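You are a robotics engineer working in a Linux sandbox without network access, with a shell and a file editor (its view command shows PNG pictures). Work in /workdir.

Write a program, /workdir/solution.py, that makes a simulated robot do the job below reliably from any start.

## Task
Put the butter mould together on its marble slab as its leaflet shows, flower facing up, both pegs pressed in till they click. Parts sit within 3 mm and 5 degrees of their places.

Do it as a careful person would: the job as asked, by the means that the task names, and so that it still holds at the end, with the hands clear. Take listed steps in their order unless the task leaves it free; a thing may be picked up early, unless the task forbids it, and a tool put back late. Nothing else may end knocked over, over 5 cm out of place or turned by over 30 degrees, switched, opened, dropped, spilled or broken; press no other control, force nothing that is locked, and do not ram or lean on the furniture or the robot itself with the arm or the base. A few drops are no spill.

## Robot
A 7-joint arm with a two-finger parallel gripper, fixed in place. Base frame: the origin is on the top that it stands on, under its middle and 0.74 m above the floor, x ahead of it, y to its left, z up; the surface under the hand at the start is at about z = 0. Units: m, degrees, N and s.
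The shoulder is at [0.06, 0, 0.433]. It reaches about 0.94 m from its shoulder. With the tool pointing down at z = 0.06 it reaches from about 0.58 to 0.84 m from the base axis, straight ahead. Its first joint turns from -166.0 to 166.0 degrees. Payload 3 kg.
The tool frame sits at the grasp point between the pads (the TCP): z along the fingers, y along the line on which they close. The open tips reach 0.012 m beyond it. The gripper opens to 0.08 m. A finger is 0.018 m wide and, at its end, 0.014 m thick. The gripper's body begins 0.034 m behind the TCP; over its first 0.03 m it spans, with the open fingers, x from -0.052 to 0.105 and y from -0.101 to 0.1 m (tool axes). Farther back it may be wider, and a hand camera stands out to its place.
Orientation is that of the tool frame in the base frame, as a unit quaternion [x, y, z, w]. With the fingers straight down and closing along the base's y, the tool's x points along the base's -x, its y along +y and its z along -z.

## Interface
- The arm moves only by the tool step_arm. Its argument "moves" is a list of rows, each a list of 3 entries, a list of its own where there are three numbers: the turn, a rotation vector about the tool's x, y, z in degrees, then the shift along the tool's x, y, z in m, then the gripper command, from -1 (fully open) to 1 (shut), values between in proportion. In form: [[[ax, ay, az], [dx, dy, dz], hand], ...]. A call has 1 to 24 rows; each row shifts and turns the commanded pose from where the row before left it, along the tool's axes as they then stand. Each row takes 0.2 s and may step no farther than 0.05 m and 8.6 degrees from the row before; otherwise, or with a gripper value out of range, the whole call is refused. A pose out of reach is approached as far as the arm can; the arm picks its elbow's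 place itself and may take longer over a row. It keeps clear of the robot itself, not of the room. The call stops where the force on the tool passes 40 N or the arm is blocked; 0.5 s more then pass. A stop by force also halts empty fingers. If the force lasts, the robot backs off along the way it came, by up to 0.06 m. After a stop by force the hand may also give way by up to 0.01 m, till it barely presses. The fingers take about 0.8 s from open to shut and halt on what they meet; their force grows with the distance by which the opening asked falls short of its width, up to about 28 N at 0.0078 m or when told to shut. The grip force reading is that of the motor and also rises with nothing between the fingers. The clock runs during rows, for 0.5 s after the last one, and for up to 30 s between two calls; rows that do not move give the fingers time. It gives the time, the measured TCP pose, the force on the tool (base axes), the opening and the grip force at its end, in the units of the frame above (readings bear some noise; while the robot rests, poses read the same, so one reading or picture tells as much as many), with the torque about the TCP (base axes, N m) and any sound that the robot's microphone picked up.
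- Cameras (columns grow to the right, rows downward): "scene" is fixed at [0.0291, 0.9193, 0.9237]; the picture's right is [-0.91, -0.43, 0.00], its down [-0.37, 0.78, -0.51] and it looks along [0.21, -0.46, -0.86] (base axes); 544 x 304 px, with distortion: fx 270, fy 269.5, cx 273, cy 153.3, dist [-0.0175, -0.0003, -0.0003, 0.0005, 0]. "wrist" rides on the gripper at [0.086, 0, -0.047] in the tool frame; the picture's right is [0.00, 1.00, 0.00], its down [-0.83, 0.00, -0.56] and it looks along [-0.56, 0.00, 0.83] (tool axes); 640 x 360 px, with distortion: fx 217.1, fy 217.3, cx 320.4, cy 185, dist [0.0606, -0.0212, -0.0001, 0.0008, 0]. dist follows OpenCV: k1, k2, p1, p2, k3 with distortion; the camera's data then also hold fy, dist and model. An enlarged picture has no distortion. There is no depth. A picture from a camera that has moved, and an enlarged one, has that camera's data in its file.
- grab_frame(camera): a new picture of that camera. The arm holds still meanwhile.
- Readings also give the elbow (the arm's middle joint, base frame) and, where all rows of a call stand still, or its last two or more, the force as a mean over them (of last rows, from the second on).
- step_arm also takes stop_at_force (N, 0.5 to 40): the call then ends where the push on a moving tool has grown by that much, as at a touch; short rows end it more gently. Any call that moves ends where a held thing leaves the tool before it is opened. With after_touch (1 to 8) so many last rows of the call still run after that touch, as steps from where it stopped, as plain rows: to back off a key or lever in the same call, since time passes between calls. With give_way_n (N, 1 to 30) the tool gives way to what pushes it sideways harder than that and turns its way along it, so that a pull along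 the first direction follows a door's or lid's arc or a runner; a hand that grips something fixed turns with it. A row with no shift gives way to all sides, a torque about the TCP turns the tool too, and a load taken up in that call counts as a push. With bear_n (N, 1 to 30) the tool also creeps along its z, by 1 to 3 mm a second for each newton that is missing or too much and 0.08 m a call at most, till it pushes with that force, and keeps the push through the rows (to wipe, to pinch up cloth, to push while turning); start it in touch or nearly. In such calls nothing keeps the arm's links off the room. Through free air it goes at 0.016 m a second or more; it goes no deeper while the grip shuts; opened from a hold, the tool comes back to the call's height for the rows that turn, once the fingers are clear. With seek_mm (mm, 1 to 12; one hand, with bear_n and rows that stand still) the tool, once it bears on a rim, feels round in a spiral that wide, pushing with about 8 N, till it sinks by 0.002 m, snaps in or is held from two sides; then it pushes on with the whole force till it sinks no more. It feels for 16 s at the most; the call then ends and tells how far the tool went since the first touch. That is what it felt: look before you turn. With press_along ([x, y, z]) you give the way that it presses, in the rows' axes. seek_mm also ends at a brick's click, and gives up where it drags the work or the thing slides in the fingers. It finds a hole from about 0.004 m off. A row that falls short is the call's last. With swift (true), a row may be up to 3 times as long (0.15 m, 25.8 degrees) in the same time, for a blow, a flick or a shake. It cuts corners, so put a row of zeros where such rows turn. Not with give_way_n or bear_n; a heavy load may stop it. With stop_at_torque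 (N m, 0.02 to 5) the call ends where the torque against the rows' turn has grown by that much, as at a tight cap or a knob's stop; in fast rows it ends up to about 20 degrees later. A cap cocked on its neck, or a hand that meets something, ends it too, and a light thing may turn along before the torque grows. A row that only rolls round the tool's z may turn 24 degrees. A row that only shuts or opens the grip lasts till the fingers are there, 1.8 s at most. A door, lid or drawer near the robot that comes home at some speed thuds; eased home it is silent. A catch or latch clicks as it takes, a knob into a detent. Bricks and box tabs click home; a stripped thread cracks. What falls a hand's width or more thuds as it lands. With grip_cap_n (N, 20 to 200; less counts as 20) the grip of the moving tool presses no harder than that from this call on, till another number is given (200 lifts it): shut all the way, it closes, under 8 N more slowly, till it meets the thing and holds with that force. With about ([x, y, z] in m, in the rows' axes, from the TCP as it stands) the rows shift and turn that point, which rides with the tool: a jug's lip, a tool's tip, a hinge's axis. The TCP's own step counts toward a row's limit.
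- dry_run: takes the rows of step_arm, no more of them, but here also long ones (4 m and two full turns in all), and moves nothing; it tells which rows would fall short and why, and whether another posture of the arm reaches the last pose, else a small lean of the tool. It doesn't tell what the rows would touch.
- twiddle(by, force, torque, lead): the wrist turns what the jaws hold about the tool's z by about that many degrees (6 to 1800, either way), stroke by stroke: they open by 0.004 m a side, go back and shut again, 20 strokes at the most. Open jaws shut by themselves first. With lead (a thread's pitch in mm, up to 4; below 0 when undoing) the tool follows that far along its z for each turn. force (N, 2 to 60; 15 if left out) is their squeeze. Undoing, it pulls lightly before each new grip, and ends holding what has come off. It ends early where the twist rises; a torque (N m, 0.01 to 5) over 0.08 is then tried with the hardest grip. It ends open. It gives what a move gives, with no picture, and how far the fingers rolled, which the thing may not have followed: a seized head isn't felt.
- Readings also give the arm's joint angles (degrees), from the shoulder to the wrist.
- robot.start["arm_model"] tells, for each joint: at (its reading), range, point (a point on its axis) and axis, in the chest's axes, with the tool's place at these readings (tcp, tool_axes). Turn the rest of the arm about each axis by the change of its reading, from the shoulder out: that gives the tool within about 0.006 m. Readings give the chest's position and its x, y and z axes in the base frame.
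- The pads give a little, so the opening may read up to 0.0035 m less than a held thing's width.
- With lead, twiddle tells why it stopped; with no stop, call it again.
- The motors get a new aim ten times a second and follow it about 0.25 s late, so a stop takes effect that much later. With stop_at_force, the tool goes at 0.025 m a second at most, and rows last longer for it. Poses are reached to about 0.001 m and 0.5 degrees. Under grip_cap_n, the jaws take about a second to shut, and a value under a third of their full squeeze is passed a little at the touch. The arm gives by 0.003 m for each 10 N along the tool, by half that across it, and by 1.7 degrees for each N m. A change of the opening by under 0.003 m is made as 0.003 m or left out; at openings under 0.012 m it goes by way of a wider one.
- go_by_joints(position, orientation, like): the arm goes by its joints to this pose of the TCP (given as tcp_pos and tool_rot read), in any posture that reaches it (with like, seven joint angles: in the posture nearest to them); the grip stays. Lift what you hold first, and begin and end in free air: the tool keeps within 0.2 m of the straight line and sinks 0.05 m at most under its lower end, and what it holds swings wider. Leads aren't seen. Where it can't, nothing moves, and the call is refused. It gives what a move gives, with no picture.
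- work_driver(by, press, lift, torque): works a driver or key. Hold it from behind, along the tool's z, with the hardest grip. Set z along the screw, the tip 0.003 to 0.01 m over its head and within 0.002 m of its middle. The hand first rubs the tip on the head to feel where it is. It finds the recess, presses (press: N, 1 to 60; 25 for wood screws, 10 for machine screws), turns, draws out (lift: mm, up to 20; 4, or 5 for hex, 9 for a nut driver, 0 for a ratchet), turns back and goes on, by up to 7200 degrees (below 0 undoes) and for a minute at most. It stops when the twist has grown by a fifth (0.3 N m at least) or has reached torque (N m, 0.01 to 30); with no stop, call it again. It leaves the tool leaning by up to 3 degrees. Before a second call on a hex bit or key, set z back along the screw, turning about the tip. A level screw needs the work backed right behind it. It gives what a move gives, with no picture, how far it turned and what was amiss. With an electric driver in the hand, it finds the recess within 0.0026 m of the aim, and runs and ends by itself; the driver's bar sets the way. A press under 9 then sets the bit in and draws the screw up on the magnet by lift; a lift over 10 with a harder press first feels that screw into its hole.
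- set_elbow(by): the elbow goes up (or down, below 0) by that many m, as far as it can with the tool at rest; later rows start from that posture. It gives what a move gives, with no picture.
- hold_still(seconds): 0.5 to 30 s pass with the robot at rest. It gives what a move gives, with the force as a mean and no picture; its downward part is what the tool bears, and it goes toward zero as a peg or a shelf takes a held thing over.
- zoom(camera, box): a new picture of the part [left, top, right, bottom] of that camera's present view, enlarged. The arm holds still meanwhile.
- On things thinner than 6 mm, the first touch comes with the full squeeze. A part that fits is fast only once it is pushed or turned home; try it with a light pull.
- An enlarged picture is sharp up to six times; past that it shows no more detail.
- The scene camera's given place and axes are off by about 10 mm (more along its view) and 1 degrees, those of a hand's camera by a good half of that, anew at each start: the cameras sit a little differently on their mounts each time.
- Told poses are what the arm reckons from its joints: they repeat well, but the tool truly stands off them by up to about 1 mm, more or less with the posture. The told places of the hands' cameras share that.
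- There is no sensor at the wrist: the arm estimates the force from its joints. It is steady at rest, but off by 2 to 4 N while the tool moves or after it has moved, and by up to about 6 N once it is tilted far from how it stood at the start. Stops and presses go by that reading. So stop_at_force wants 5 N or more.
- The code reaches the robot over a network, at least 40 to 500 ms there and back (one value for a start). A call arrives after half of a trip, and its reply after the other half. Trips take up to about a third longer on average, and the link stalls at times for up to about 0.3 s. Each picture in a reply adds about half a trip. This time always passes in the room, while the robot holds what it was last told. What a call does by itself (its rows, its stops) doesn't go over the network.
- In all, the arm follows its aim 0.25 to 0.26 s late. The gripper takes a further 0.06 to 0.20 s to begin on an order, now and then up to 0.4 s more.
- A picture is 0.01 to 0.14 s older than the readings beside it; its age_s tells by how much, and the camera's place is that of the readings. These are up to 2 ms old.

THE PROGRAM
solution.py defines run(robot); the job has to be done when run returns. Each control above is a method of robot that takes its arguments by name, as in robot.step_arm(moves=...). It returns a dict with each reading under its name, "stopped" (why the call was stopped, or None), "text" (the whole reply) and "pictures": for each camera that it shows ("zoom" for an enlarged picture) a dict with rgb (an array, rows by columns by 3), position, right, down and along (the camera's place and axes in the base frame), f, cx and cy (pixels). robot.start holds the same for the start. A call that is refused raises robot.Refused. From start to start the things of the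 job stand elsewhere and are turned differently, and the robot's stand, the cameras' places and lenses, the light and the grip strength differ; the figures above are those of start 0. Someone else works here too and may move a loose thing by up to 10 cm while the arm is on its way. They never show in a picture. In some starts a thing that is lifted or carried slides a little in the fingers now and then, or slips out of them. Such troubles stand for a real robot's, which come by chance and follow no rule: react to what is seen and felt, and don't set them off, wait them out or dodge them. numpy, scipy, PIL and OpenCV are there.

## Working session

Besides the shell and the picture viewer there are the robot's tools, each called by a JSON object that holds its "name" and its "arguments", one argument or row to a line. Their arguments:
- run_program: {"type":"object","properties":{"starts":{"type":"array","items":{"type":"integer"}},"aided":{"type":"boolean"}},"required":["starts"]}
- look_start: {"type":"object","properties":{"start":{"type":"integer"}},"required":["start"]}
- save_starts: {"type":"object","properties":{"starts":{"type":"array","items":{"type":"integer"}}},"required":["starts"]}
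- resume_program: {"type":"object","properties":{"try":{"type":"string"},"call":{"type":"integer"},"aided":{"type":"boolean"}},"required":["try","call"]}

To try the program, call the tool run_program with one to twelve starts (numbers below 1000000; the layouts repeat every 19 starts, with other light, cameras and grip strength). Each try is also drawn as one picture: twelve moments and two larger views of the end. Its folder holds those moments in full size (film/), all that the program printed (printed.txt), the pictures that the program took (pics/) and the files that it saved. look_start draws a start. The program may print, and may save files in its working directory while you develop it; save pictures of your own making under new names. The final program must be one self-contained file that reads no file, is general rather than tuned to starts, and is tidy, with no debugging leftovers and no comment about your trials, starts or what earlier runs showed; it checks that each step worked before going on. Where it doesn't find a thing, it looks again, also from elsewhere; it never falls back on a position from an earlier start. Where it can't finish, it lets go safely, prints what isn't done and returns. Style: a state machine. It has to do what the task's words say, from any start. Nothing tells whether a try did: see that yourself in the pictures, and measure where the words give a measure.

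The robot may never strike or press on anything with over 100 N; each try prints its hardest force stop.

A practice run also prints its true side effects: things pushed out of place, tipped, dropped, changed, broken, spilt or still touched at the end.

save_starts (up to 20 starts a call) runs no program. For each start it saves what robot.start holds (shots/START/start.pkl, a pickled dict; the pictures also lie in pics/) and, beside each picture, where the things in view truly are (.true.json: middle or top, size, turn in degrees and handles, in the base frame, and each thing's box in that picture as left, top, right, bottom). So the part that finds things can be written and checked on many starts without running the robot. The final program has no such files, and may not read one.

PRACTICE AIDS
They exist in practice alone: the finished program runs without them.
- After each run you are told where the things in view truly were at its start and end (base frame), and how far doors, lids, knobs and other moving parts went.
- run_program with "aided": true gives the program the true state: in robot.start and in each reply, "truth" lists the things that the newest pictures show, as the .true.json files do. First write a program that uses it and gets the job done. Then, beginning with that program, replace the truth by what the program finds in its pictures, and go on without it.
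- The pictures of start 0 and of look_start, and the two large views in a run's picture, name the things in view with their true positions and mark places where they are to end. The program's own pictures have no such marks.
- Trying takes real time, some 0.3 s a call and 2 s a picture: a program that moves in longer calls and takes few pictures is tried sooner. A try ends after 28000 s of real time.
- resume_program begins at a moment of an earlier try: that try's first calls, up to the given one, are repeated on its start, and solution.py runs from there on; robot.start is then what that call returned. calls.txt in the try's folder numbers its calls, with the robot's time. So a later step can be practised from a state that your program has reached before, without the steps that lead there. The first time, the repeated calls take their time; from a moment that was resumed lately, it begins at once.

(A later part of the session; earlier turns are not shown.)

```bash
cd /workdir; dev/keep.sh 034; mkdir -p bak/src_034; cp src/* bak/src_034/; cat src/a_base.py src/b_shapes.py
```

```text
2.3G	data
"""Puts the butter mould together on its marble slab, in the order of its leaflet.

Lengths are in mm, angles in degrees, forces in N. A pose is a 4 x 4 matrix. A part's own frame has
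its origin in the middle of its foot, x along its length and z up.
"""
import itertools
import math
import time
from contextlib import suppress
from copy import copy
from dataclasses import dataclass
from functools import cache, cached_property, partial

import cv2
import numpy as np
from scipy.optimize import least_squares
from scipy.sparse.csgraph import dijkstra
from scipy.spatial import ConvexHull
from scipy.spatial.transform import Rotation

X, Y, Z = np.eye(3)


class Trouble(Exception):
    """A step did not work out; the text says how."""


class NoWay(Trouble):
    """The arm cannot get to a pose."""


class Stuck(Trouble):
    """Something is wrong at the mould."""


class SlabLost(Trouble):
    """The pictures do not show the slab where it should be."""


class Upset(Trouble):
    """Things near the hand may have moved."""


class Slipped(Upset):
    """The part has left the fingers."""


# ---------------------------------------------------------------------------------------- poses

def shift(x=0., y=0., z=0.):
    pose = np.eye(4)
    pose[:3, 3] = x, y, z
    return pose


def spin(vector):
    """The turn by a rotation vector in degrees."""
    pose = np.eye(4)
    pose[:3, :3] = cv2.Rodrigues(np.radians(np.asarray(vector, float)))[0]
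    return pose


def inverse(pose):
    back = np.eye(4)
    back[:3, :3] = pose[:3, :3].T
    back[:3, 3] = -pose[:3, 3] @ pose[:3, :3]
    return back


def carry(pose, points):
    """Points moved by a pose, or by each of a stack of poses."""
    moved = np.asarray(points, float) @ np.swapaxes(pose[..., :3, :3], -1, -2)
    return moved + (pose[:3, 3] if pose.ndim == 2 else pose[:, None, :3, 3])


def placed(pose, position):
    """The same orientation at another position."""
    pose = pose.copy()
    pose[:3, 3] = position
    return pose


def turn_of(pose):
    return Rotation.from_matrix(pose[:3, :3]).as_rotvec(degrees=True)


def apart(a, b):
    """The distance and the angle between two poses."""
    step = inverse(a) @ b
    return np.linalg.norm(step[:3, 3]), np.linalg.norm(turn_of(step))


def between(a, b, share):
    return placed(a @ spin(share * turn_of(inverse(a) @ b)), a[:3, 3] + share * (b[:3, 3] - a[:3, 3]))


def unit(vectors):
    vectors = np.asarray(vectors, float)
    return vectors / (np.linalg.norm(vectors, axis=-1, keepdims=True) + 1e-12)


def grid(*spans):
    return np.array(list(itertools.product(*spans)), float)


def wrapped(angle):
    return (angle + 180) % 360 - 180


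def heading(vector):
    return math.degrees(math.atan2(vector[1], vector[0]))


def towards(angle):
    return np.array([math.cos(math.radians(angle)), math.sin(math.radians(angle)), 0.])


def slant(direction):
    """The angle between a direction and straight up."""
    return math.degrees(math.acos(np.clip(direction[2], -1, 1)))


def level(pose):
    """The pose flat on the table that has the same place and heading."""
    return shift(*pose[:2, 3]) @ spin(heading(pose[:3, 0]) * Z)


def swing(start, end):
    """The rotation vector of the shortest turn from one direction to another."""
    axis = np.cross(start, end)
    return unit(axis) * math.degrees(math.atan2(np.linalg.norm(axis), start @ end))


def hand_pose(position, yaw, pitch=0.):
    """Fingers down, camera on the side opposite to the yaw; a positive pitch raises the camera."""
    return shift(*position) @ spin(yaw * Z) @ spin((180 + pitch) * Y)


# ----------------------------------------------------------------------------------- kinematics

SHOULDER = np.array([60., 0., 433.])
UPPER_ARM = np.array([82.5, 0., 316.])
FOREARM = np.array([-82.5, 0., 384.])
WRIST_TO_TCP = np.array([-88., 0., 207.])
JOINTS = (SHOULDER, 2), (0 * Z, 1), (0 * Z, 2), (UPPER_ARM, 1), (FOREARM, 2), (0 * Z, 1), (WRIST_TO_TCP, 2)
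JOINT_LOW = np.array([-164., -99., -164., 30., -164., -33., -209.])
JOINT_HIGH = np.array([164., 99., 164., 174., 164., 179., 119.])

# Points of the robot that it keeps away from its own column and shoulder.
FOREARM_KNOBS = np.array([(0., 0., 0.), (0., 80., 0.), (0., 60., -110.), (0., 0., -230.)])
HAND_KNOBS = np.array([(0., 77., -65.), (0., -73., -65.), (83., 0., -55.), (0., 0., -65.)])
NECK_KNOBS = grid([0], [0], (-100, -140, -180, -215))
GLIDE_STEP = 15.


def azimuth(position):
    return heading(np.asarray(position)[:2] - SHOULDER[:2])


def turns(axis, angles):
    """A stack of rotation matrices about the y (1) or z (2) axis."""
    c, s = np.cos(np.radians(angles)), np.sin(np.radians(angles))
    i, j = (axis + 1) % 3, (axis + 2) % 3
    stack = np.zeros(np.shape(angles) + (3, 3))
    stack[..., axis, axis] = 1
    stack[..., i, i], stack[..., i, j], stack[..., j, i], stack[..., j, j] = c, -s, s, c
    return stack


def link_frames(joints):
    """The poses of the seven links for rows of joint angles; the last three are forearm, wrist and tool."""
    frames = [np.eye(4)]
    for (offset, axis), angles in zip(JOINTS, joints.T):
        step = np.tile(shift(*offset), (len(joints), 1, 1))
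        step[:, :3, :3] = turns(axis, angles)
        frames.append(frames[-1] @ step)
    return frames[1:]


def awkwardness(joints):
    """For rows of joint angles, how near the arm is to its limits and to itself: under 1 is easy."""
    _, shoulder, _, elbow, forearm, _, tool = (shift(*-SHOULDER) @ frames for frames in link_frames(joints))
    room = np.minimum(joints - JOINT_LOW, JOINT_HIGH - joints) / [20, 20, 20, 10, 20, 15, 20]
    elbow_out = np.abs((elbow[:, :3, 3] * unit(np.cross(forearm[:, :3, 3], Z))).sum(1))
    hand, neck = carry(tool, HAND_KNOBS), carry(tool, NECK_KNOBS)
    axle = shoulder[:, None, :3, 1]
    neck -= axle * np.clip((neck * axle).sum(2, keepdims=True), -70, 70)
    gaps = np.column_stack([np.linalg.norm(carry(forearm, FOREARM_KNOBS)[..., :2], axis=2).min(1) - 120,
                            (np.linalg.norm(hand[..., :2], axis=2) - np.interp(hand[..., 2], (-210, -150), (132, 116))).min(1) * 3,
                            np.linalg.norm(neck, axis=2).min(1) - 135])
    cost = (2 * np.clip(1 - room, 0, None) ** 2).sum(1) + (1.5 * np.clip(1 - gaps / 30, 0, None) ** 2).sum(1)
    cost += (elbow_out / 130) ** 2 + (joints[:, 2] / 55) ** 2 + (joints[:, 4] / 125) ** 2
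    return np.where((room.min(1) > .15) & (gaps.min(1) > 0) & (elbow_out < 220) & (elbow[:, 2, 3] > 0), cost, np.inf)


def postures(pose):
    """Sets of joint angles that reach a tool pose and how awkward they are, the easiest first."""
    q7, flipped = grid(np.arange(JOINT_LOW[6] + 3, JOINT_HIGH[6] - 2, 2.), (0, 1)).T
    wrist = pose[:3, :3] @ turns(2, -q7)
    span = pose[:3, 3] - wrist @ WRIST_TO_TCP - SHOULDER
    a, b = np.linalg.norm(UPPER_ARM), np.linalg.norm(FOREARM)
    bend = ((span ** 2).sum(1) - a * a - b * b) / (2 * a * b)
    q4 = np.degrees(np.arccos(np.clip(bend, -1, 1)) + math.acos(UPPER_ARM @ FOREARM / (a * b)))
    from_forearm = turns(1, -q4) @ UPPER_ARM + FOREARM
    from_wrist = np.einsum('nji,nj->ni', wrist, span)
    sine = -from_wrist[:, 1] / from_forearm[:, 0]
    q5 = np.degrees(np.arcsin(np.clip(sine, -1, 1)))
    q5 = np.where(flipped, wrapped(180 - q5), q5)
    q6 = wrapped(np.degrees(np.arctan2(from_forearm[:, 0] * np.cos(np.radians(q5)), from_forearm[:, 2])
                            - np.arctan2(from_wrist[:, 0], from_wrist[:, 2])))
    upper = wrist @ turns(1, -q6) @ turns(2, -q5) @ turns(1, -q4)
    side = np.sign(upper[:, 0, 2] * span[:, 0] + upper[:, 1, 2] * span[:, 1])
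    q1 = np.degrees(np.arctan2(side * upper[:, 1, 2], side * upper[:, 0, 2]))
    q2 = side * np.degrees(np.arccos(np.clip(upper[:, 2, 2], -1, 1)))
    q3 = np.degrees(np.arctan2(side * upper[:, 2, 1], -side * upper[:, 2, 0]))
    joints = np.stack([q1, q2, q3, q4, q5, q6, q7], 1)[(np.abs(bend) < 1) & (np.abs(sine) < 1)]
    costs = awkwardness(joints)
    order = costs.argsort()[:np.isfinite(costs).sum()]
    return joints[order], costs[order]


def glide(joints, way):
    """From rows of joint angles, the postures that follow as the tool is shifted straight by a vector.

    The robot turns its joints as little as it can. With each posture comes its awkwardness, which here
    includes joints that have to race, as that makes the tool stray from its line.
    """
    count = max(1, round(np.linalg.norm(way) / GLIDE_STEP))
    step = np.append(way, [0, 0, 0]) / 1e3 / count

    def rates(joints):
        frames = link_frames(joints)
        axes = np.stack([frame[:, :3, axis] for frame, (_, axis) in zip(frames, JOINTS)], 1)
        levers = np.stack([(frames[-1] - frame)[:, :3, 3] for frame in frames], 1) / 1e3
        return np.degrees(np.linalg.pinv(np.concatenate([np.cross(axes, levers), axes], 2).transpose(0, 2, 1)) @ step)

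    path = [joints]
    for _ in range(count):
        path.append(path[-1] + rates(path[-1] + rates(path[-1]) / 2))
    pace = np.linalg.norm(np.diff(path, axis=0), axis=2) / max(np.linalg.norm(way) / count, 1)
    costs = awkwardness(np.concatenate(path[1:])).reshape(pace.shape) + np.where(pace < 2.5, (pace / .75) ** 2, np.inf)
    return np.array(path[1:]), costs


def posture(pose, ways=()):
    """The easiest joint angles for a tool pose, those at the ends of some straight ways from it, and their cost."""
    joints, costs = postures(pose)
    if not len(joints):
        return None, np.inf
    choice = np.unique(np.geomspace(1, len(joints), 14).astype(int)) - 1
    glides = [glide(joints[choice], way) for way in ways]
    costs = np.max([costs[choice], *(on_the_way.max(0) for _, on_the_way in glides)], 0)
    return np.array([joints[choice], *(path[-1] for path, _ in glides)])[:, costs.argmin()], costs.min()


# ---------------------------------------------------------------------------------------- boxes

@dataclass
class Boxes:
    """Boxes in space, each with a pose and three half sizes."""
    poses: np.ndarray
    halves: np.ndarray

    @staticmethod
    def around(corner_sets):
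        low = np.array([corners.min(0) for corners in corner_sets])
        high = np.array([corners.max(0) for corners in corner_sets])
        return Boxes(np.array([shift(*middle) for middle in (low + high) / 2]), (high - low) / 2)

    def __add__(self, other):
        return Boxes(np.concatenate([self.poses, other.poses]), np.concatenate([self.halves, other.halves]))

    def moved(self, pose):
        return Boxes(pose @ self.poses, self.halves)

    def planes(self):
        normals = np.concatenate([self.poses[:, :3, :3], -self.poses[:, :3, :3]], 2).transpose(0, 2, 1)
        depths = np.einsum('nkj,nj->nk', normals, self.poses[:, :3, 3]) + np.tile(self.halves, 2)
        return np.concatenate([normals, -depths[..., None]], 2)

    def clearance(self, carriers, others, limit=30.):
        """For each pose that carries these boxes, the gap to the other boxes, told up to a limit."""
        poses = carriers[:, None] @ self.poses
        extent = (np.abs(poses[..., :3, :3]) * self.halves[:, None]).sum(-1)
        other_extent = (np.abs(others.poses[:, :3, :3]) * others.halves[:, None]).sum(-1)
        near = np.ones(poses.shape[:2] + (len(others.poses),), bool)
        for axis in range(3):
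            near &= (np.abs(poses[..., axis, 3, None] - others.poses[:, axis, 3])
                     < extent[..., axis, None] + other_extent[:, axis] + limit)
        carrier, own, other = np.nonzero(near)
        a, b = poses[carrier, own], others.poses[other]
        turn = a[:, :3, :3].transpose(0, 2, 1) @ b[:, :3, :3]
        offset = np.einsum('nji,nj->ni', a[:, :3, :3], b[:, :3, 3] - a[:, :3, 3])
        edges = turn.transpose(0, 2, 1)
        axes = np.concatenate([np.broadcast_to(np.eye(3), edges.shape), edges]
                              + [unit(np.cross(axis, edges) + 1e-6) for axis in (X, Y, Z)], 1)
        gap = (np.abs(axes @ offset[..., None]) - np.abs(axes) @ self.halves[own, :, None]
               - np.abs(axes @ turn) @ others.halves[other, :, None])
        least = np.full(len(carriers), limit)
        np.minimum.at(least, carrier, gap[..., 0].max(1, initial=-np.inf))
        return least


def block(x, y, z, chamfer=0.):
    """The corners of a box with a chamfered top; x and y are half widths or spans."""
    x, y = (sorted(span) if np.ndim(span) else (-span, span) for span in (x, y))
    levels = (0, z[0]), (0, z[1] - chamfer), (chamfer, z[1])
    return np.array([(a, b, height) for inset, height in levels
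                     for a in (x[0] + inset, x[1] - inset) for b in (y[0] + inset, y[1] - inset)], float)


def pillar(radius, z):
    """Boxes that together make an upright eight-sided prism."""
    plank = Boxes.around([block(radius, radius * math.tan(math.pi / 8), z)])
    return sum((plank.moved(spin(angle * Z)) for angle in (45, 90, 135)), plank)


def lathe(*profile, x=0., y=0.):
    """The corners of a round, convex body with this profile of (radius, height)."""
    return np.array([radius * towards(angle) + (x, y, height)
                     for radius, height in profile for angle in range(9, 360, 18)])


def mirrored(*bodies, axis=X):
    return [corners * (1 - flip * axis) for corners in bodies for flip in (0, 2)]


# --------------------------------------------------------------------------------------- shapes

def spaced(points, count):
    """An even choice of at most so many points."""
    return points[np.random.default_rng(0).permutation(len(points))[:count]]


class Shape:
    """A kind of thing: convex bodies, the lines drawn on them, and how it may be taken and put.

    Gates are the heights over its place at which a part is about to pass something closely; drops are
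    the heights at which it may be let go.
    """

    def __init__(self, name, colour, bodies, drawing=(), symmetry=2, reversible=False, pinches=(), gates=(), drops=(0.,)):
        self.name, self.colour, self.pinches, self.gates, self.drops = name, colour, pinches, gates, drops
        self.round = symmetry > 2
        self.corners = np.concatenate(bodies)
        ends = [np.eye(4), shift(z=self.corners[:, 2].max()) @ spin(180 * X)][:1 + reversible]
        self.symmetries = np.array([spin(360 / symmetry * i * Z) @ end for end in ends for i in range(symmetry)])
        self.boxes = Boxes.around(bodies)
        hulls = [ConvexHull(corners) for corners in bodies]
        self.planes = [np.unique(hull.equations.round(6), axis=0) for hull in hulls]
        self.size = np.ptp(self.corners, axis=0)
        self.volume = sum(hull.volume for hull in hulls)
        self.sample_volume()
        self.sample_edges(hulls, drawing)

    def depth(self, points):
        """How far points are outside the shape; inside it is below 0."""
        return np.min([(points @ planes[:, :3].T + planes[:, 3]).max(-1) for planes in self.planes], 0)

    def sample_volume(self):
        rind = max(4., self.size.max() / 25)
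        low, high = self.corners.min(0) - 2.5 * rind, self.corners.max(0) + 2.5 * rind
        points = np.random.default_rng(0).uniform(low, high, (12000, 3))
        depth = self.depth(points)
        self.centre = (self.symmetries @ np.append(points[depth < 0].mean(0), 1)).mean(0)[:3]
        self.core = points[depth < -1][:100]
        self.rind = points[(depth > rind) & (depth < 2.5 * rind)]
        self.skin = points[np.abs(depth + .7) < .7][:150]
        self.outwards = unit(np.transpose([self.depth(self.skin + .1 * axis) - self.depth(self.skin) for axis in (X, Y, Z)]))

    def sample_edges(self, hulls, drawing):
        """Points along all edges. A sharp edge shows as a line, any other only as a silhouette."""
        lines = [(loop[i - 1], loop[i], Z, Z, (True, False, 0)) for loop in drawing for i in range(len(loop))]
        for hull in hulls:
            turned = len(hull.points) > 24
            for face, neighbours in enumerate(hull.neighbors):
                for other in neighbours[neighbours > face]:
                    normals = hull.equations[[face, other], :3]
                    fold = normals[0] @ normals[1]
                    if fold < .9999:
                        ends = hull.points[np.intersect1d(hull.simplices[face], hull.simplices[other])]
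                        lines.append((*ends, *normals, (fold < .4 or not turned, True, turned)))
        start, end, first, second, kind = np.array(lines, float).transpose(1, 0, 2)
        self.pitch = max(.8, self.size.max() / 200)
        counts = np.maximum(1, np.linalg.norm(end - start, axis=1) / self.pitch).astype(int)
        line = np.repeat(np.arange(len(lines)), counts)
        share = np.concatenate([(np.arange(count) + .5) / count for count in counts])
        points = start[line] + share[:, None] * (end - start)[line]
        along, first, second = unit(end - start)[line], first[line], second[line]
        sharp, folded, turned = kind[line].T > 0
        buried = sum(self.depth(points + .15 * (a * first + b * np.cross(along, first))) < 0
                     for a, b, _ in map(towards, np.arange(22.5, 360, 45)))
        keep = (buried < 8) & ~(sharp & folded & (np.abs(buried - 4) <= turned))
        self.points, self.along, self.sharp = points[keep], along[keep], sharp[keep]
        self.normals = np.stack([first, second], 1)[keep]
        self.rank = np.arange(keep.sum()) * .618034 % 1

    @cache
    def stances(self, tipping=0.):
        """The poses in which it rests on a level top at the origin and may be tipped so far, the upright one first."""
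        planes = np.unique(ConvexHull(self.corners).equations.round(5), axis=0)
        ups, poses = [], []
        for plane in planes[planes[:, 2].argsort()]:
            up = -plane[:3]
            pose = spin(swing(up, Z) if up[2] > -.999 else 180 * X)
            pose[:3, 3] = -(pose[:3, :3] @ self.centre) * (1, 1, 0) - plane[3] * Z
            spread = max(.4, carry(pose, self.centre)[2] * math.radians(tipping))
            under = carry(inverse(pose), [spread * towards(angle) for angle in range(0, 360, 90)])
            alike = [abs(up[2] - other[2]) < .02 if self.round else (self.symmetries[:, :3, :3] @ up @ other).max() > .98
                     for other in ups]
            if (under @ planes[:, :3].T + planes[:, 3]).max() < .02 and not any(alike):
                ups.append(up)
                poses.append(pose)
        return poses


@dataclass
class Pinch:
    """A way of taking a part: the line on which the jaws close, the width there, the places for the TCP."""
    axis: np.ndarray
    width: float
    places: np.ndarray


def disc(radius, x, y, z):
    return lathe((radius, z), x=x, y=y)


def all_round(width, heights):
    return [Pinch(towards(angle), width, carry(spin(angle * Z), grid([0], both_ways(0, 4.5, 8), heights)))
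            for angle in range(0, 180, 30)]


def both_ways(*values):
    return sorted({sign * value for value in values for sign in (1, -1)})


SLAB = Shape(
    'slab', 'white',
    [block(110, 65, (0, 16)), block(54.4, 27.5, (16, 20)), *mirrored(block(110, (40.3, 65), (16, 24), 1), axis=Y),
     *mirrored(block((100.4, 110), 40.3, (16, 24), 1), block((54.4, 100.4), 27.5, (16, 24), 1))],
    mirrored(disc(4.4, 82, 0, 24)))
PRINT = Shape(
    'flower print', 'wood', [block(54, 27, (0, 14))],
    [disc(4.2, 0, 0, 14), *(disc(3.85, *11.1 * towards(angle)[:2], 14) for angle in range(0, 360, 45)),
     *(disc(3.6, x, y, 14) for x in both_ways(24.4, 32.9, 41.4) for y in (-5.75, 5.75)),
     grid((-49.7, 49.7), (-22.7, 22.7), [14])[[0, 1, 3, 2]]],
    pinches=[Pinch(Y, 54, grid(both_ways(0, 15, 30, 40, 46), [0], (-3, 7, 14, 17.5, 19.5))),
             Pinch(Z, 14, grid(both_ways(0, 20, 42), both_ways(0, 15), [7]))],
    gates=(12,), drops=(0, 2))
LONG_BOARD = Shape(
    'long board', 'wood',
    [block(54.6, 6, (0, 78), 1),
     *mirrored(block((54.6, 65.4), (-2, 6), (0, 78)), block((65.4, 100), 6, (0, 68)),
               block((65.4, 72.6), 6, (68, 78), 1), block((91.4, 100), 6, (68, 78), 1))],
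    symmetry=1,
    pinches=[Pinch(Y, 12, np.concatenate([grid(both_ways(0, 15, 30, 42), [0], (12, 66)),
                                          grid(both_ways(86), [0], (12, 39, 58))])),
             Pinch(Z, 78, grid(both_ways(0, 20, 40), both_ways(0, 8, 11), [39]))],
    gates=(25, 12))
SHORT_BOARD = Shape(
    'short board', 'wood', [block(31.5, 5, (0, 70), 1.2)], reversible=True,
    pinches=[Pinch(Y, 10, grid(both_ways(0, 10, 20), [0], (12, 35, 58, 64))),
             Pinch(X, 63, grid([0], both_ways(0, 9, 12), (12, 35, 58))),
             Pinch(Z, 70, grid(both_ways(0, 20), both_ways(0, 9, 12), [35]))],
    gates=(76,))
YOKE = Shape(
    'yoke', 'wood', [block(53.75, 9, (12, 28)), *mirrored(block((40.2, 53.75), 9, (0, 12)))],
    [disc(4.5, 0, 0, 28)],
    pinches=[Pinch(Y, 18, grid(both_ways(0, 15, 30, 44), [0], (14, 22, 28, 31, 33))),
             Pinch(Z, 16, grid(both_ways(0, 24), both_ways(0, 5, 8), [20]))],
    gates=(28,), drops=(0, 3.5, 5.5))
PEG = Shape(
    'peg', 'wood',
    [lathe((2.5, 0), (4, 1.5), (4, 84)), lathe((9, 84), (9, 96)), lathe((9, 96), (10.5, 99), (10.5, 102.5), (8.5, 105))],
    symmetry=12, pinches=all_round(18, [87]), gates=(90,), drops=(11, 14, 17))
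PLUNGER = Shape(
    'plunger', 'wood',
    [block(54, 27, (0, 14)), lathe((12, 14), (9, 27)), lathe((9, 27), (9, 56)),
     lathe((9, 56), (13, 65), (13, 89), (10, 92))],
    pinches=all_round(26, (76, 80)), gates=(68,))
TRAY = Shape('tray', 'blue', [block(115, 95, (0, 8), 1)])
RAILS = Shape('rails', 'blue', mirrored(block(100, (7, 11), (0, 10)), axis=Y))
HOLDER = Shape('peg holder', 'blue', [lathe((8.5, 0), (8.5, 25))])
LEAFLET = Shape('leaflet', 'white', [np.concatenate([grid((-210, 210), (-96, 96), [0]), grid((-210, 210), [55], [264])])], symmetry=1)
LEAFLET.boxes = (Boxes.around([block(212, 4, (0, 305))]).moved(shift(y=-96) @ spin(-29.8 * X))
                 + Boxes.around([block(210, (0, 96), (0, 160))]))

# The steps of the leaflet: the parts of each step and their places on the slab.
STEPS = [
    (PRINT, [shift(0, 0, 20)]),
    (LONG_BOARD, [half @ shift(0, 33.9, 16) for half in SLAB.symmetries]),
    (SHORT_BOARD, [half @ shift(60, 0, 24) @ spin(90 * Z) for half in SLAB.symmetries]),
    (YOKE, [half @ shift(82, 0, 72) @ spin(90 * Z) for half in SLAB.symmetries]),
    (PEG, [half @ shift(82, 0, 16) for half in SLAB.symmetries]),
    (PLUNGER, [shift(0, 0, 34)]),
]


@dataclass(eq=False)
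class Thing:
    shape: Shape
    pose: np.ndarray
    support: float = 0.
    slack: bool = False

    @property
    def centre(self):
        return carry(self.pose, self.shape.centre)

    @property
    def boxes(self):
        return self.shape.boxes.moved(self.pose)

    @property
    def surroundings(self):
        return carry(self.pose, 1.2 * self.shape.corners - .2 * self.shape.centre)
```

```bash
cd /workdir; cat src/c_arm.py src/e_route.py src/g_plan.py
```

```text
# ------------------------------------------------------------------------------------------ arm

CAMERA_IN_TOOL = shift(86, 0, -47.7) @ spin(-34.2 * Y) @ spin(90 * Z)
FULL_OPENING = 80.
# Of the gap between the aim and the pose reached, a share outlasts a move, and so does all beyond the arm's play.
LASTING_SHARE, PLAY = .35, .45
PALM = Boxes.around([block(19, 101, (-62, -35)), block(25, 102, (-108, -62)), block(38, 98, (-150, -108)),
                     block(46, 46, (-165, -108)), block((-53, -26), 18, (-82, -42)),
                     block((72, 106), 16, (-74, -38)), block((26, 80), 8, (-102, -58))])
WRIST_BOXES = Boxes.around([block((-132, 48), 54, (-80, 50))])
FOREARM_BOXES = Boxes.around([block(52, (40, 128), (-130, 52)), block(55, (-55, 95), (-260, -100))])
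STAND = (Boxes.around([block((-200, 150), (-120, 220), (70, 100)), block((-95, 60), 85, (100, 240)),
                       block((-185, -115), (135, 205), (100, 1200))])
         + pillar(122, (0, 70)) + pillar(72, (100, 200)).moved(shift(60)) + pillar(57, (200, 490)).moved(shift(60)))
FIXED = STAND + Boxes.around([block(1500, 1500, (-50, 0))])


def fingers(opening):
    inner = opening / 2
    return Boxes.around(mirrored(block(9, (inner, inner + 14), (-8, 12)),
                                 block(10.5, (inner + 2, inner + 26), (-34, -8)), axis=Y))


def camera_pose(picture):
    pose = shift(*np.multiply(picture['position'], 1e3))
    pose[:3, :3] = Rotation.from_matrix(np.transpose([picture[axis] for axis in ('right', 'down', 'along')])).as_matrix()
    return pose


class Arm:
    """Moves the tool and keeps track of the pose that it was last told to take. Poses are those of the pictures."""

    def __init__(self, robot):
        self.robot, self.command, self.loaded, self.clicks = robot, -1., False, 0
        tool = camera_pose(robot.start['pictures']['wrist']) @ inverse(CAMERA_IN_TOOL)
        self.offset = tool[:3, 3] - np.multiply(robot.start['tcp_pos'], 1e3)
        self.read(robot.start)
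        self.aim = self.pose

    def read(self, reading):
        self.pose = shift(*np.multiply(reading['tcp_pos'], 1e3) + self.offset)
        self.pose[:3, :3] = Rotation.from_quat(reading['tool_rot']).as_matrix()
        self.joints = np.array(reading['joint angles'], float)
        self.opening = reading['gripper_width'] * 1e3
        self.clicks += 'snap' in str(reading.get('heard'))
        self.stopped = reading['stopped'] or ''
        short = any('out of reach' in key for key in reading)
        if self.stopped or short:
            self.aim = self.pose
        if self.loaded and ('left the tool' in self.stopped or self.opening < 5):
            self.loaded = False
            raise Slipped('the part slipped out of the fingers')
        if short and not self.stopped:
            raise NoWay('the arm falls short of a pose')

    def rows(self, poses, pace, turn):
        rows, here = [], self.aim
        for goal in poses:
            start, (far, angle) = here, apart(here, goal)
            count = max(1, math.ceil(far / pace), math.ceil(angle / turn))
            for i in range(count):
                there = between(start, goal, (i + 1) / count)
                step = inverse(here) @ there
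                rows.append([turn_of(step).tolist(), (step[:3, 3] / 1e3).tolist(), self.command])
                here = there
        return rows

    def follow(self, poses, pace=45., **options):
        """Goes through these poses in straight lines; tells whether it got to the last."""
        rows = self.rows(poses, pace, 8.4)
        for first in range(0, len(rows), 24):
            self.read(self.robot.step_arm(moves=rows[first:first + 24], **options))
            if self.stopped:
                return False
        self.aim = poses[-1]
        return True

    def move(self, pose, pace=20.):
        """Goes straight to a pose through free air, unless it is there already."""
        far, angle = apart(self.aim, pose)
        if (far > 2.5 or angle > 1) and not self.follow([pose], pace):
            raise Upset('the arm was stopped on its way')

    def feel_to(self, pose, force, pace=3.):
        """Goes slowly to a pose unless it meets this force; tells how far short it ends."""
        lasting = max(LASTING_SHARE, 1 - PLAY / (apart(self.aim, self.pose)[0] + 1e-6))
        start, goal = self.aim, between(pose, pose @ inverse(self.pose) @ self.aim, lasting)
        if not self.follow([goal], pace, stop_at_force=force) and "row's line" in self.stopped:
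            way = (goal - start)[:3, 3]
            self.aim = between(start, goal, np.clip((self.pose - start)[:3, 3] @ way / (way @ way + 1e-6), 0, 1))
        return np.linalg.norm(pose[:3, 3] - self.pose[:3, 3])

    def reaches(self, pose):
        """Whether the robot itself finds the straight way to a pose within its reach."""
        return 'fall short' not in self.robot.dry_run(moves=self.rows([pose], 4000, 360))['text']

    def take_posture(self, joints):
        """Turns the joints to these angles; where the robot refuses that, the tool is led the same way."""
        way = link_frames(np.linspace(self.joints, joints, 7))[-1][1:]
        try:
            self.read(self.robot.go_by_joints(
                position=((way[-1, :3, 3] - self.offset) / 1e3).tolist(),
                orientation=Rotation.from_matrix(way[-1, :3, :3]).as_quat().tolist(), like=joints.tolist()))
            self.aim = between(way[-1], self.pose, bool(self.stopped))
        except self.robot.Refused:
            self.follow(way)
        if self.stopped:
            raise Upset('the arm was stopped on its way')

    def set_jaws(self, opening):
        self.command = float(np.clip(1 - 2 * opening / FULL_OPENING, -1, 1))
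        self.read(self.robot.step_arm(moves=[[[0, 0, 0], [0, 0, 0], self.command]]))


# --------------------------------------------------------------------------------------- routes

MARGIN = 20.
EASY_LOW, EASY_HIGH = np.array([(-150, -40, -40, 45, -140, 0, -195), (150, 80, 40, 167, 140, 140, 105)])


def arm_clearance(joints, hand, obstacles):
    links = zip((FOREARM_BOXES, WRIST_BOXES, hand), link_frames(joints)[-3:])
    return np.min([boxes.clearance(frames, obstacles) for boxes, frames in links], 0)


def lifted(pose, joints, hand, obstacles, room):
    """The lowest pose straight above this one at which the hand has so much room, with its posture."""
    path, costs = glide(joints[None], 11 * GLIDE_STEP * Z)
    easy = np.isfinite(costs[:, 0]) | np.isinf(awkwardness(joints[None]))
    path = [joints, *path[:easy.cumprod().sum(), 0]]
    rises = GLIDE_STEP * np.arange(len(path))
    poses = np.array([shift(z=rise) @ pose for rise in rises])
    best = (hand.clearance(poses, obstacles, room + 1) - rises / 20).argmax()
    return poses[best], path[best]


def hops(corners, strides):
    """The postures on the way through some, such that no joint turns by more than its stride at a time."""
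    return np.concatenate([np.linspace(a, b, 1 + math.ceil((np.abs(b - a) / strides).max()))[1:]
                           for a, b in itertools.pairwise(corners)])


def postures_above(joints, low, high, random):
    """Postures near a given one, within limits, that raise the hand by various heights without swinging it much."""
    tool, chosen = link_frames(joints[None])[-1][0], [joints]
    for rise in range(25, 250, 25):
        tries = np.clip(chosen[-1] + random.normal(0, 4, (500, 7)), low, high)
        tools = link_frames(tries)[-1]
        misses = (np.linalg.norm(tools[:, :3, 3] - tool[:3, 3] - rise * Z, axis=1) + .2 * np.abs(tries - joints).sum(1)
                  + 50 * np.linalg.norm(tools[:, :3, :3] - tool[:3, :3], axis=(1, 2)))
        chosen.append(tries[misses.argmin()])
    return np.array(chosen)


def route(first, last, hand, obstacles, random):
    """The postures of a short, low and clear way from one posture of the arm to another.

    It is the shortest path through postures strewn round the direct way. A leg is checked only when it is
    needed, and the postures at the ends of a blocked leg become less attractive.
    """
    ends = np.array([first, last])
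    tips, at_ends = link_frames(ends)[-1][:, :3, 3], arm_clearance(ends, hand, obstacles)
    least = np.minimum(at_ends - 1.5, at_ends * .45)

    def clear(joints):
        away = np.linalg.norm(link_frames(joints)[-1][:, None, :3, 3] - tips, axis=2)
        return arm_clearance(joints, hand, obstacles) >= np.minimum(MARGIN, (least + .1 * away).min(1))

    @cache
    def passable(a, b):
        return clear(hops(nodes[[a, b]], 2.5)).all()

    low, high = np.minimum(EASY_LOW, ends.min(0)), np.maximum(EASY_HIGH, ends.max(0))
    above = [postures_above(end, low, high, random) for end in ends]
    shares = random.uniform(0, 1, (160, 1))
    strewn = (1 - shares) * random.choice(above[0], 160) + shares * random.choice(above[1], 160)
    strewn += random.uniform(0, 1.5, (160, 1)) * random.normal((0, -8, 0, 0, 0, 0, 0), (10, 12, 5, 14, 10, 14, 14), (160, 7))
    strewn = np.concatenate([above[0][1:], above[1][1:], np.clip(strewn, low, high)])
    nodes = np.concatenate([ends, strewn[clear(strewn)]])
    heights = link_frames(nodes)[-1][:, 2, 3]
    costs = np.linalg.norm((nodes[:, None] - nodes) * (1, 1.5, 1, 1.5, .7, .7, .5), axis=2) + 12 + (heights[:, None] + heights) / 25
    for _ in range(400):
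        before, way = dijkstra(costs, indices=1, return_predecessors=True)[1], [0]
        while before[way[-1]] >= 0:
            way.append(before[way[-1]])
        if way[-1] != 1:
            break
        blocked = [(a, b) for a, b in itertools.pairwise(way) if not passable(min(a, b), max(a, b))]
        if not blocked:
            return hops(nodes[way], (60, 45, 60, 45, 70, 70, 150))
        for a, b in blocked:
            costs[a, b] = costs[b, a] = np.inf
            costs[[a, b]] += 12 * (np.array([[a], [b]]) > 1)
    raise NoWay('there is no clear way for the arm')


def viewpoints(target, distances, joints, hand, obstacles, random):
    """Poses from which the hand's camera sees a place from different sides, one for each distance.

    Close to the robot there are few, so there the camera may also aim beyond the place.
    """
    outward, reach = towards(azimuth(target)), np.linalg.norm((target - SHOULDER)[:2])
    aims = [target + beyond * outward for beyond in (0, 80, 160) if not beyond or reach + beyond < 410]
    chosen, sights = [], []
    for distance in distances:
        poses = []
        for aim, yaw, pitch in itertools.product(aims, np.arange(0, 360, 30) + random.uniform(0, 30), (0, 15, 30)):
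            camera = hand_pose((0, 0, 0), yaw, pitch) @ CAMERA_IN_TOOL
            if (target - aim) @ camera[:3, 1] < 10:
                poses.append(hand_pose(aim - distance * camera[:3, 2] - camera[:3, 3], yaw, pitch))
        choices = []
        for pose, room in zip(poses, hand.clearance(np.array(poses), obstacles, 40)):
            there, cost = posture(pose) if room >= 40 else (None, np.inf)
            if cost < 2.5 and arm_clearance(there, hand, obstacles)[0] > MARGIN:
                sight = np.append(unit(target - (pose @ CAMERA_IN_TOOL)[:3, 3]), .35 * pose[:3, 1])
                novelty = min((np.linalg.norm(sight - other) for other in sights), default=0)
                choices.append((min(novelty, .8) - .2 * cost - np.abs(there - joints).max() / 500 + random.uniform(0, .1), there, pose, sight))
        if choices:
            _, joints, pose, sight = max(choices, key=lambda choice: choice[0])
            chosen.append(pose)
            sights.append(sight)
    return chosen


# --------------------------------------------------------------------------------------- grasps

STAND_OFF = 65.
TAKING_SPARE, LEAVING_SPARE = 22., 9.


def hand_boxes(opening):
    return PALM + fingers(min(opening, FULL_OPENING))


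@dataclass
class Holds:
    """Ways of holding a part: the tool's poses in the part's frame, the widths there and how insecure each is."""
    poses: np.ndarray
    widths: np.ndarray
    costs: np.ndarray

    def with_another(self, pose, width):
        return Holds(np.append(self.poses, [pose], 0), np.append(self.widths, width), np.append(self.costs, 0))


@cache
def holds_of(shape):
    def depths(poses, points):
        return shape.depth(points @ poses[:, :3, :3].transpose(0, 2, 1) + poses[:, None, :3, 3])

    kept = []
    for pinch in shape.pinches:
        along = X if abs(pinch.axis[2]) > .5 else Z
        frame = np.eye(4)
        frame[:3, :3] = np.column_stack([np.cross(pinch.axis, along), pinch.axis, along])
        poses = np.array([shift(*place) @ frame @ spin(angle * Y) @ spin(roll * Z)
                          for place in pinch.places for angle in range(0, 360, 10) for roll in (0, 180)])
        poses = poses[PALM.clearance(poses, shape.boxes) > 4]
        inner = min(pinch.width + LEAVING_SPARE, FULL_OPENING) / 2
        poses = poses[depths(poses, grid((-9, 0, 9), both_ways(inner), range(12, -60, -8))).min(1) > .5]
        pads = [grid(np.linspace(-8, 8, 7), [side], np.linspace(-7, 11, 10)) for side in both_ways(pinch.width / 2 - 1.5)]
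        contact = np.min([ramp(depths(poses, pad), 1, -1).mean(1) for pad in pads], 0)
        contact /= contact.max()
        kept += [(pose, pinch.width, 2.5 * (1 - share) ** 2) for pose, share in zip(poses, contact) if share > .17]
    return Holds(*map(np.array, zip(*kept)))


def hand_costs(part, holds, obstacles, spare):
    """How awkward each way of holding a part is where it stands; infinite where the hand has no room."""
    tools = part.pose @ holds.poses
    tilt, slope = np.degrees(np.arccos(np.clip(-tools[:, 2, 2], -1, 1))), np.degrees(np.arcsin(np.clip(tools[:, 2, 1], -1, 1)))
    lever = np.linalg.norm((tools[:, :3, 3] - part.centre)[:, :2], axis=1)
    costs = holds.costs / 2 + (tilt / 45) ** 2 + (slope / 20) ** 2 + (lever / 60) ** 2 * (.2 + part.shape.volume / 1e5)
    costs[(tilt > 92) | (np.abs(slope) > 50)] = np.inf
    for width in np.unique(holds.widths):
        for boxes, least, ample in ((fingers(min(width + spare, FULL_OPENING)), .9, 3), (PALM, 2.5, 14)):
            for back in (0, STAND_OFF / 2):
                index = np.flatnonzero((holds.widths == width) & np.isfinite(costs))
                gap = boxes.clearance(tools[index] @ shift(z=-back), obstacles, ample)
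                costs[index] += np.where(gap < least, np.inf, .4 * ramp(gap, ample, least))
    return costs


def ways_off(tool, rise):
    """The two ways by which the hand comes to a part or leaves it: straight up, and back along the fingers."""
    return [rise * Z, -STAND_OFF * tool[:3, 2]]


def arm_cost(tool, ways, obstacles):
    """How awkward it is for the arm to take a pose of the tool and to follow some straight ways from it."""
    joints, cost = posture(tool, ways)
    if np.isinf(cost):
        return cost
    forearm, wrist, _ = link_frames(joints)[-3:]
    gap = min(FOREARM_BOXES.clearance(forearm, obstacles).min(), WRIST_BOXES.clearance(wrist, obstacles).min())
    return np.inf if gap < 5 else cost + ramp(gap, 25, 5)


@dataclass
class Goal:
    """Where a part is let go: its pose, and the place in the mould that it then drops into, by so much."""
    pose: np.ndarray
    place: Thing = None
    drop: float = 0.

    @property
    def gates(self):
        return [gate - self.drop for gate in self.place.shape.gates]

    @property
    def hover(self):
        """How far above it the part is well clear."""
        return self.gates[0] + 5 if self.place else 15.


@dataclass
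class Transfer:
    part: Thing
    hold: np.ndarray
    width: float
    goal: Goal
    cost: float


def plan_transfer(part, goals, rests, obstacles, shunned, held=None):
    """The first leg of the easiest way to bring a part to a goal, if need be by way of rests on the table.

    The cost of the arm's posture is taken as middling until a promising way needs it. None if there is no way.
    """
    shape, middling, regrip = part.shape, .7, 3.
    holds = holds_of(shape).with_another(held.hold, held.width) if held else holds_of(shape)
    stops = [Goal(part.pose), *goals, *rests]
    costs = np.array([hand_costs(Thing(shape, stop.pose), holds, obstacles, LEAVING_SPARE if stop.place else TAKING_SPARE)
                      for stop in stops]) + middling
    checked = np.zeros(costs.shape, bool)
    for stop, row in zip(stops, costs):
        if stop.place:
            lenses = (shift(z=stop.hover) @ stop.pose @ holds.poses @ CAMERA_IN_TOOL)[:, :3, 3]
            foot = stop.pose[:3, 3] + (10 - stop.drop) * Z
            row += stop.drop / 6 + apart(part.pose, stop.pose)[1] / 180
            row[np.isfinite(row)] += hidden(lenses[np.isfinite(row)], foot, [obstacles.planes()])
    if held:
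        costs[0, :-1], costs[0, -1], checked[0, -1] = np.inf, 0, True
    ends, possible = np.arange(1, 1 + len(goals)), np.isfinite(costs)
    tools = np.concatenate([stop.pose @ holds.poses[row] for stop, row in zip(stops, possible)])
    for _ in range(1500):
        values = np.full(len(stops), np.inf)
        values[ends] = 0
        for _ in range(4 if rests else 1):
            onward = (costs + values[:, None]).min(0)
            values[1 + len(goals):] = regrip + (costs[1 + len(goals):] + onward).min(1)
        if not np.isfinite((costs[0] + onward).min()):
            break
        steps, here = [], 0
        while here not in ends:
            hold = (costs[here] + onward).argmin()
            steps += [(here, hold), (here := (costs[:, hold] + values).argmin(), hold)]
        unchecked = [step for step in steps if not checked[step]]
        if not unchecked:
            there, hold = steps[1]
            return Transfer(part, holds.poses[hold], holds.widths[hold], stops[there], sum(costs[step] for step in steps))
        for stop, hold in unchecked:
            tool = stops[stop].pose @ holds.poses[hold]
            failures = sum(max(apart(tool, other)) < 17 for other in shunned)
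            rise = max(50, stops[stop].hover + 15)
            alike = np.isfinite(costs) & ~checked
            alike[alike] = np.abs(tools[alike[possible]] - tool).max((1, 2)) < .01
            costs[alike] += arm_cost(tool, ways_off(tool, rise), obstacles) - middling + 2.5 * failures
            checked |= alike
    return None


def seat_goals(scene, places):
    return [Goal(shift(z=drop) @ scene.slab.pose @ place.pose @ symmetry, place, drop)
            for place in places for symmetry in place.shape.symmetries for drop in place.shape.drops]


def rest_goals(scene, part):
    """Where a part may be put aside steadily on a free spot."""
    return [Goal(shift(*spot) @ spin((azimuth(spot) + yaw) * Z) @ stance)
            for spot in scene.free_spots(part) for stance in part.shape.stances(6) for yaw in range(0, 360, 45)]


def fingertips_on(point, obstacles, way=0 * Z):
    """The easiest pose of the tool in which the shut fingertips bear on a point from above and can go a way; or None."""
    tools = np.array([hand_pose(point, yaw, pitch) @ shift(9 * np.sign(pitch), 0, -12)
                      for yaw in range(0, 360, 15) for pitch in both_ways(0, 10, 20, 30, 45)])
    for start in (shift(z=30), np.eye(4), shift(*way)):
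        tools = tools[(PALM.clearance(start @ tools, obstacles) > 6) & (fingers(0).clearance(start @ tools, obstacles) > -5)]
    costs = [arm_cost(tool, [40 * Z, way], obstacles) + slant(-tool[:3, 2]) / 8 for tool in tools]
    return tools[np.argmin(costs)] if np.isfinite(costs).any() else None


def plan_drag(part, goals, obstacles, shunned):
    """How to drag a part that lies flat, by the fingertips, to where it can be taken. None if there is no way."""
    heights = carry(part.pose, part.shape.corners)[:, 2]
    spots = [np.append((part.centre + along * part.pose[:3, 0])[:2], heights.max())
             for along in part.shape.size[0] * np.array([0, .2, -.2, .35, -.35])]
    spots = [spot for spot in spots if part.shape.depth(carry(inverse(part.pose), spot)) < 2 and np.ptp(heights) < 30]
    drags = []
    for way in (length * towards(angle) for length in (40, 60, 85) for angle in range(0, 360, 20) if spots):
        path = np.array([shift(*share * way + 4 * Z) @ part.pose for share in (.25, .5, .75, 1)])
        moved = Thing(part.shape, shift(*way) @ part.pose)
        then = part.shape.boxes.clearance(path, obstacles).min() > 1 and plan_transfer(moved, goals, [], obstacles, shunned)
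        if then:
            drags.append((then.cost + np.linalg.norm(way) / 150, way, moved))
    for (cost, way, moved), spot in itertools.product(sorted(drags, key=lambda drag: drag[0])[:4], spots):
        tool = fingertips_on(spot, obstacles, way)
        if tool is not None:
            return Transfer(part, inverse(part.pose) @ tool, 0, Goal(moved.pose), cost)
    return None
```

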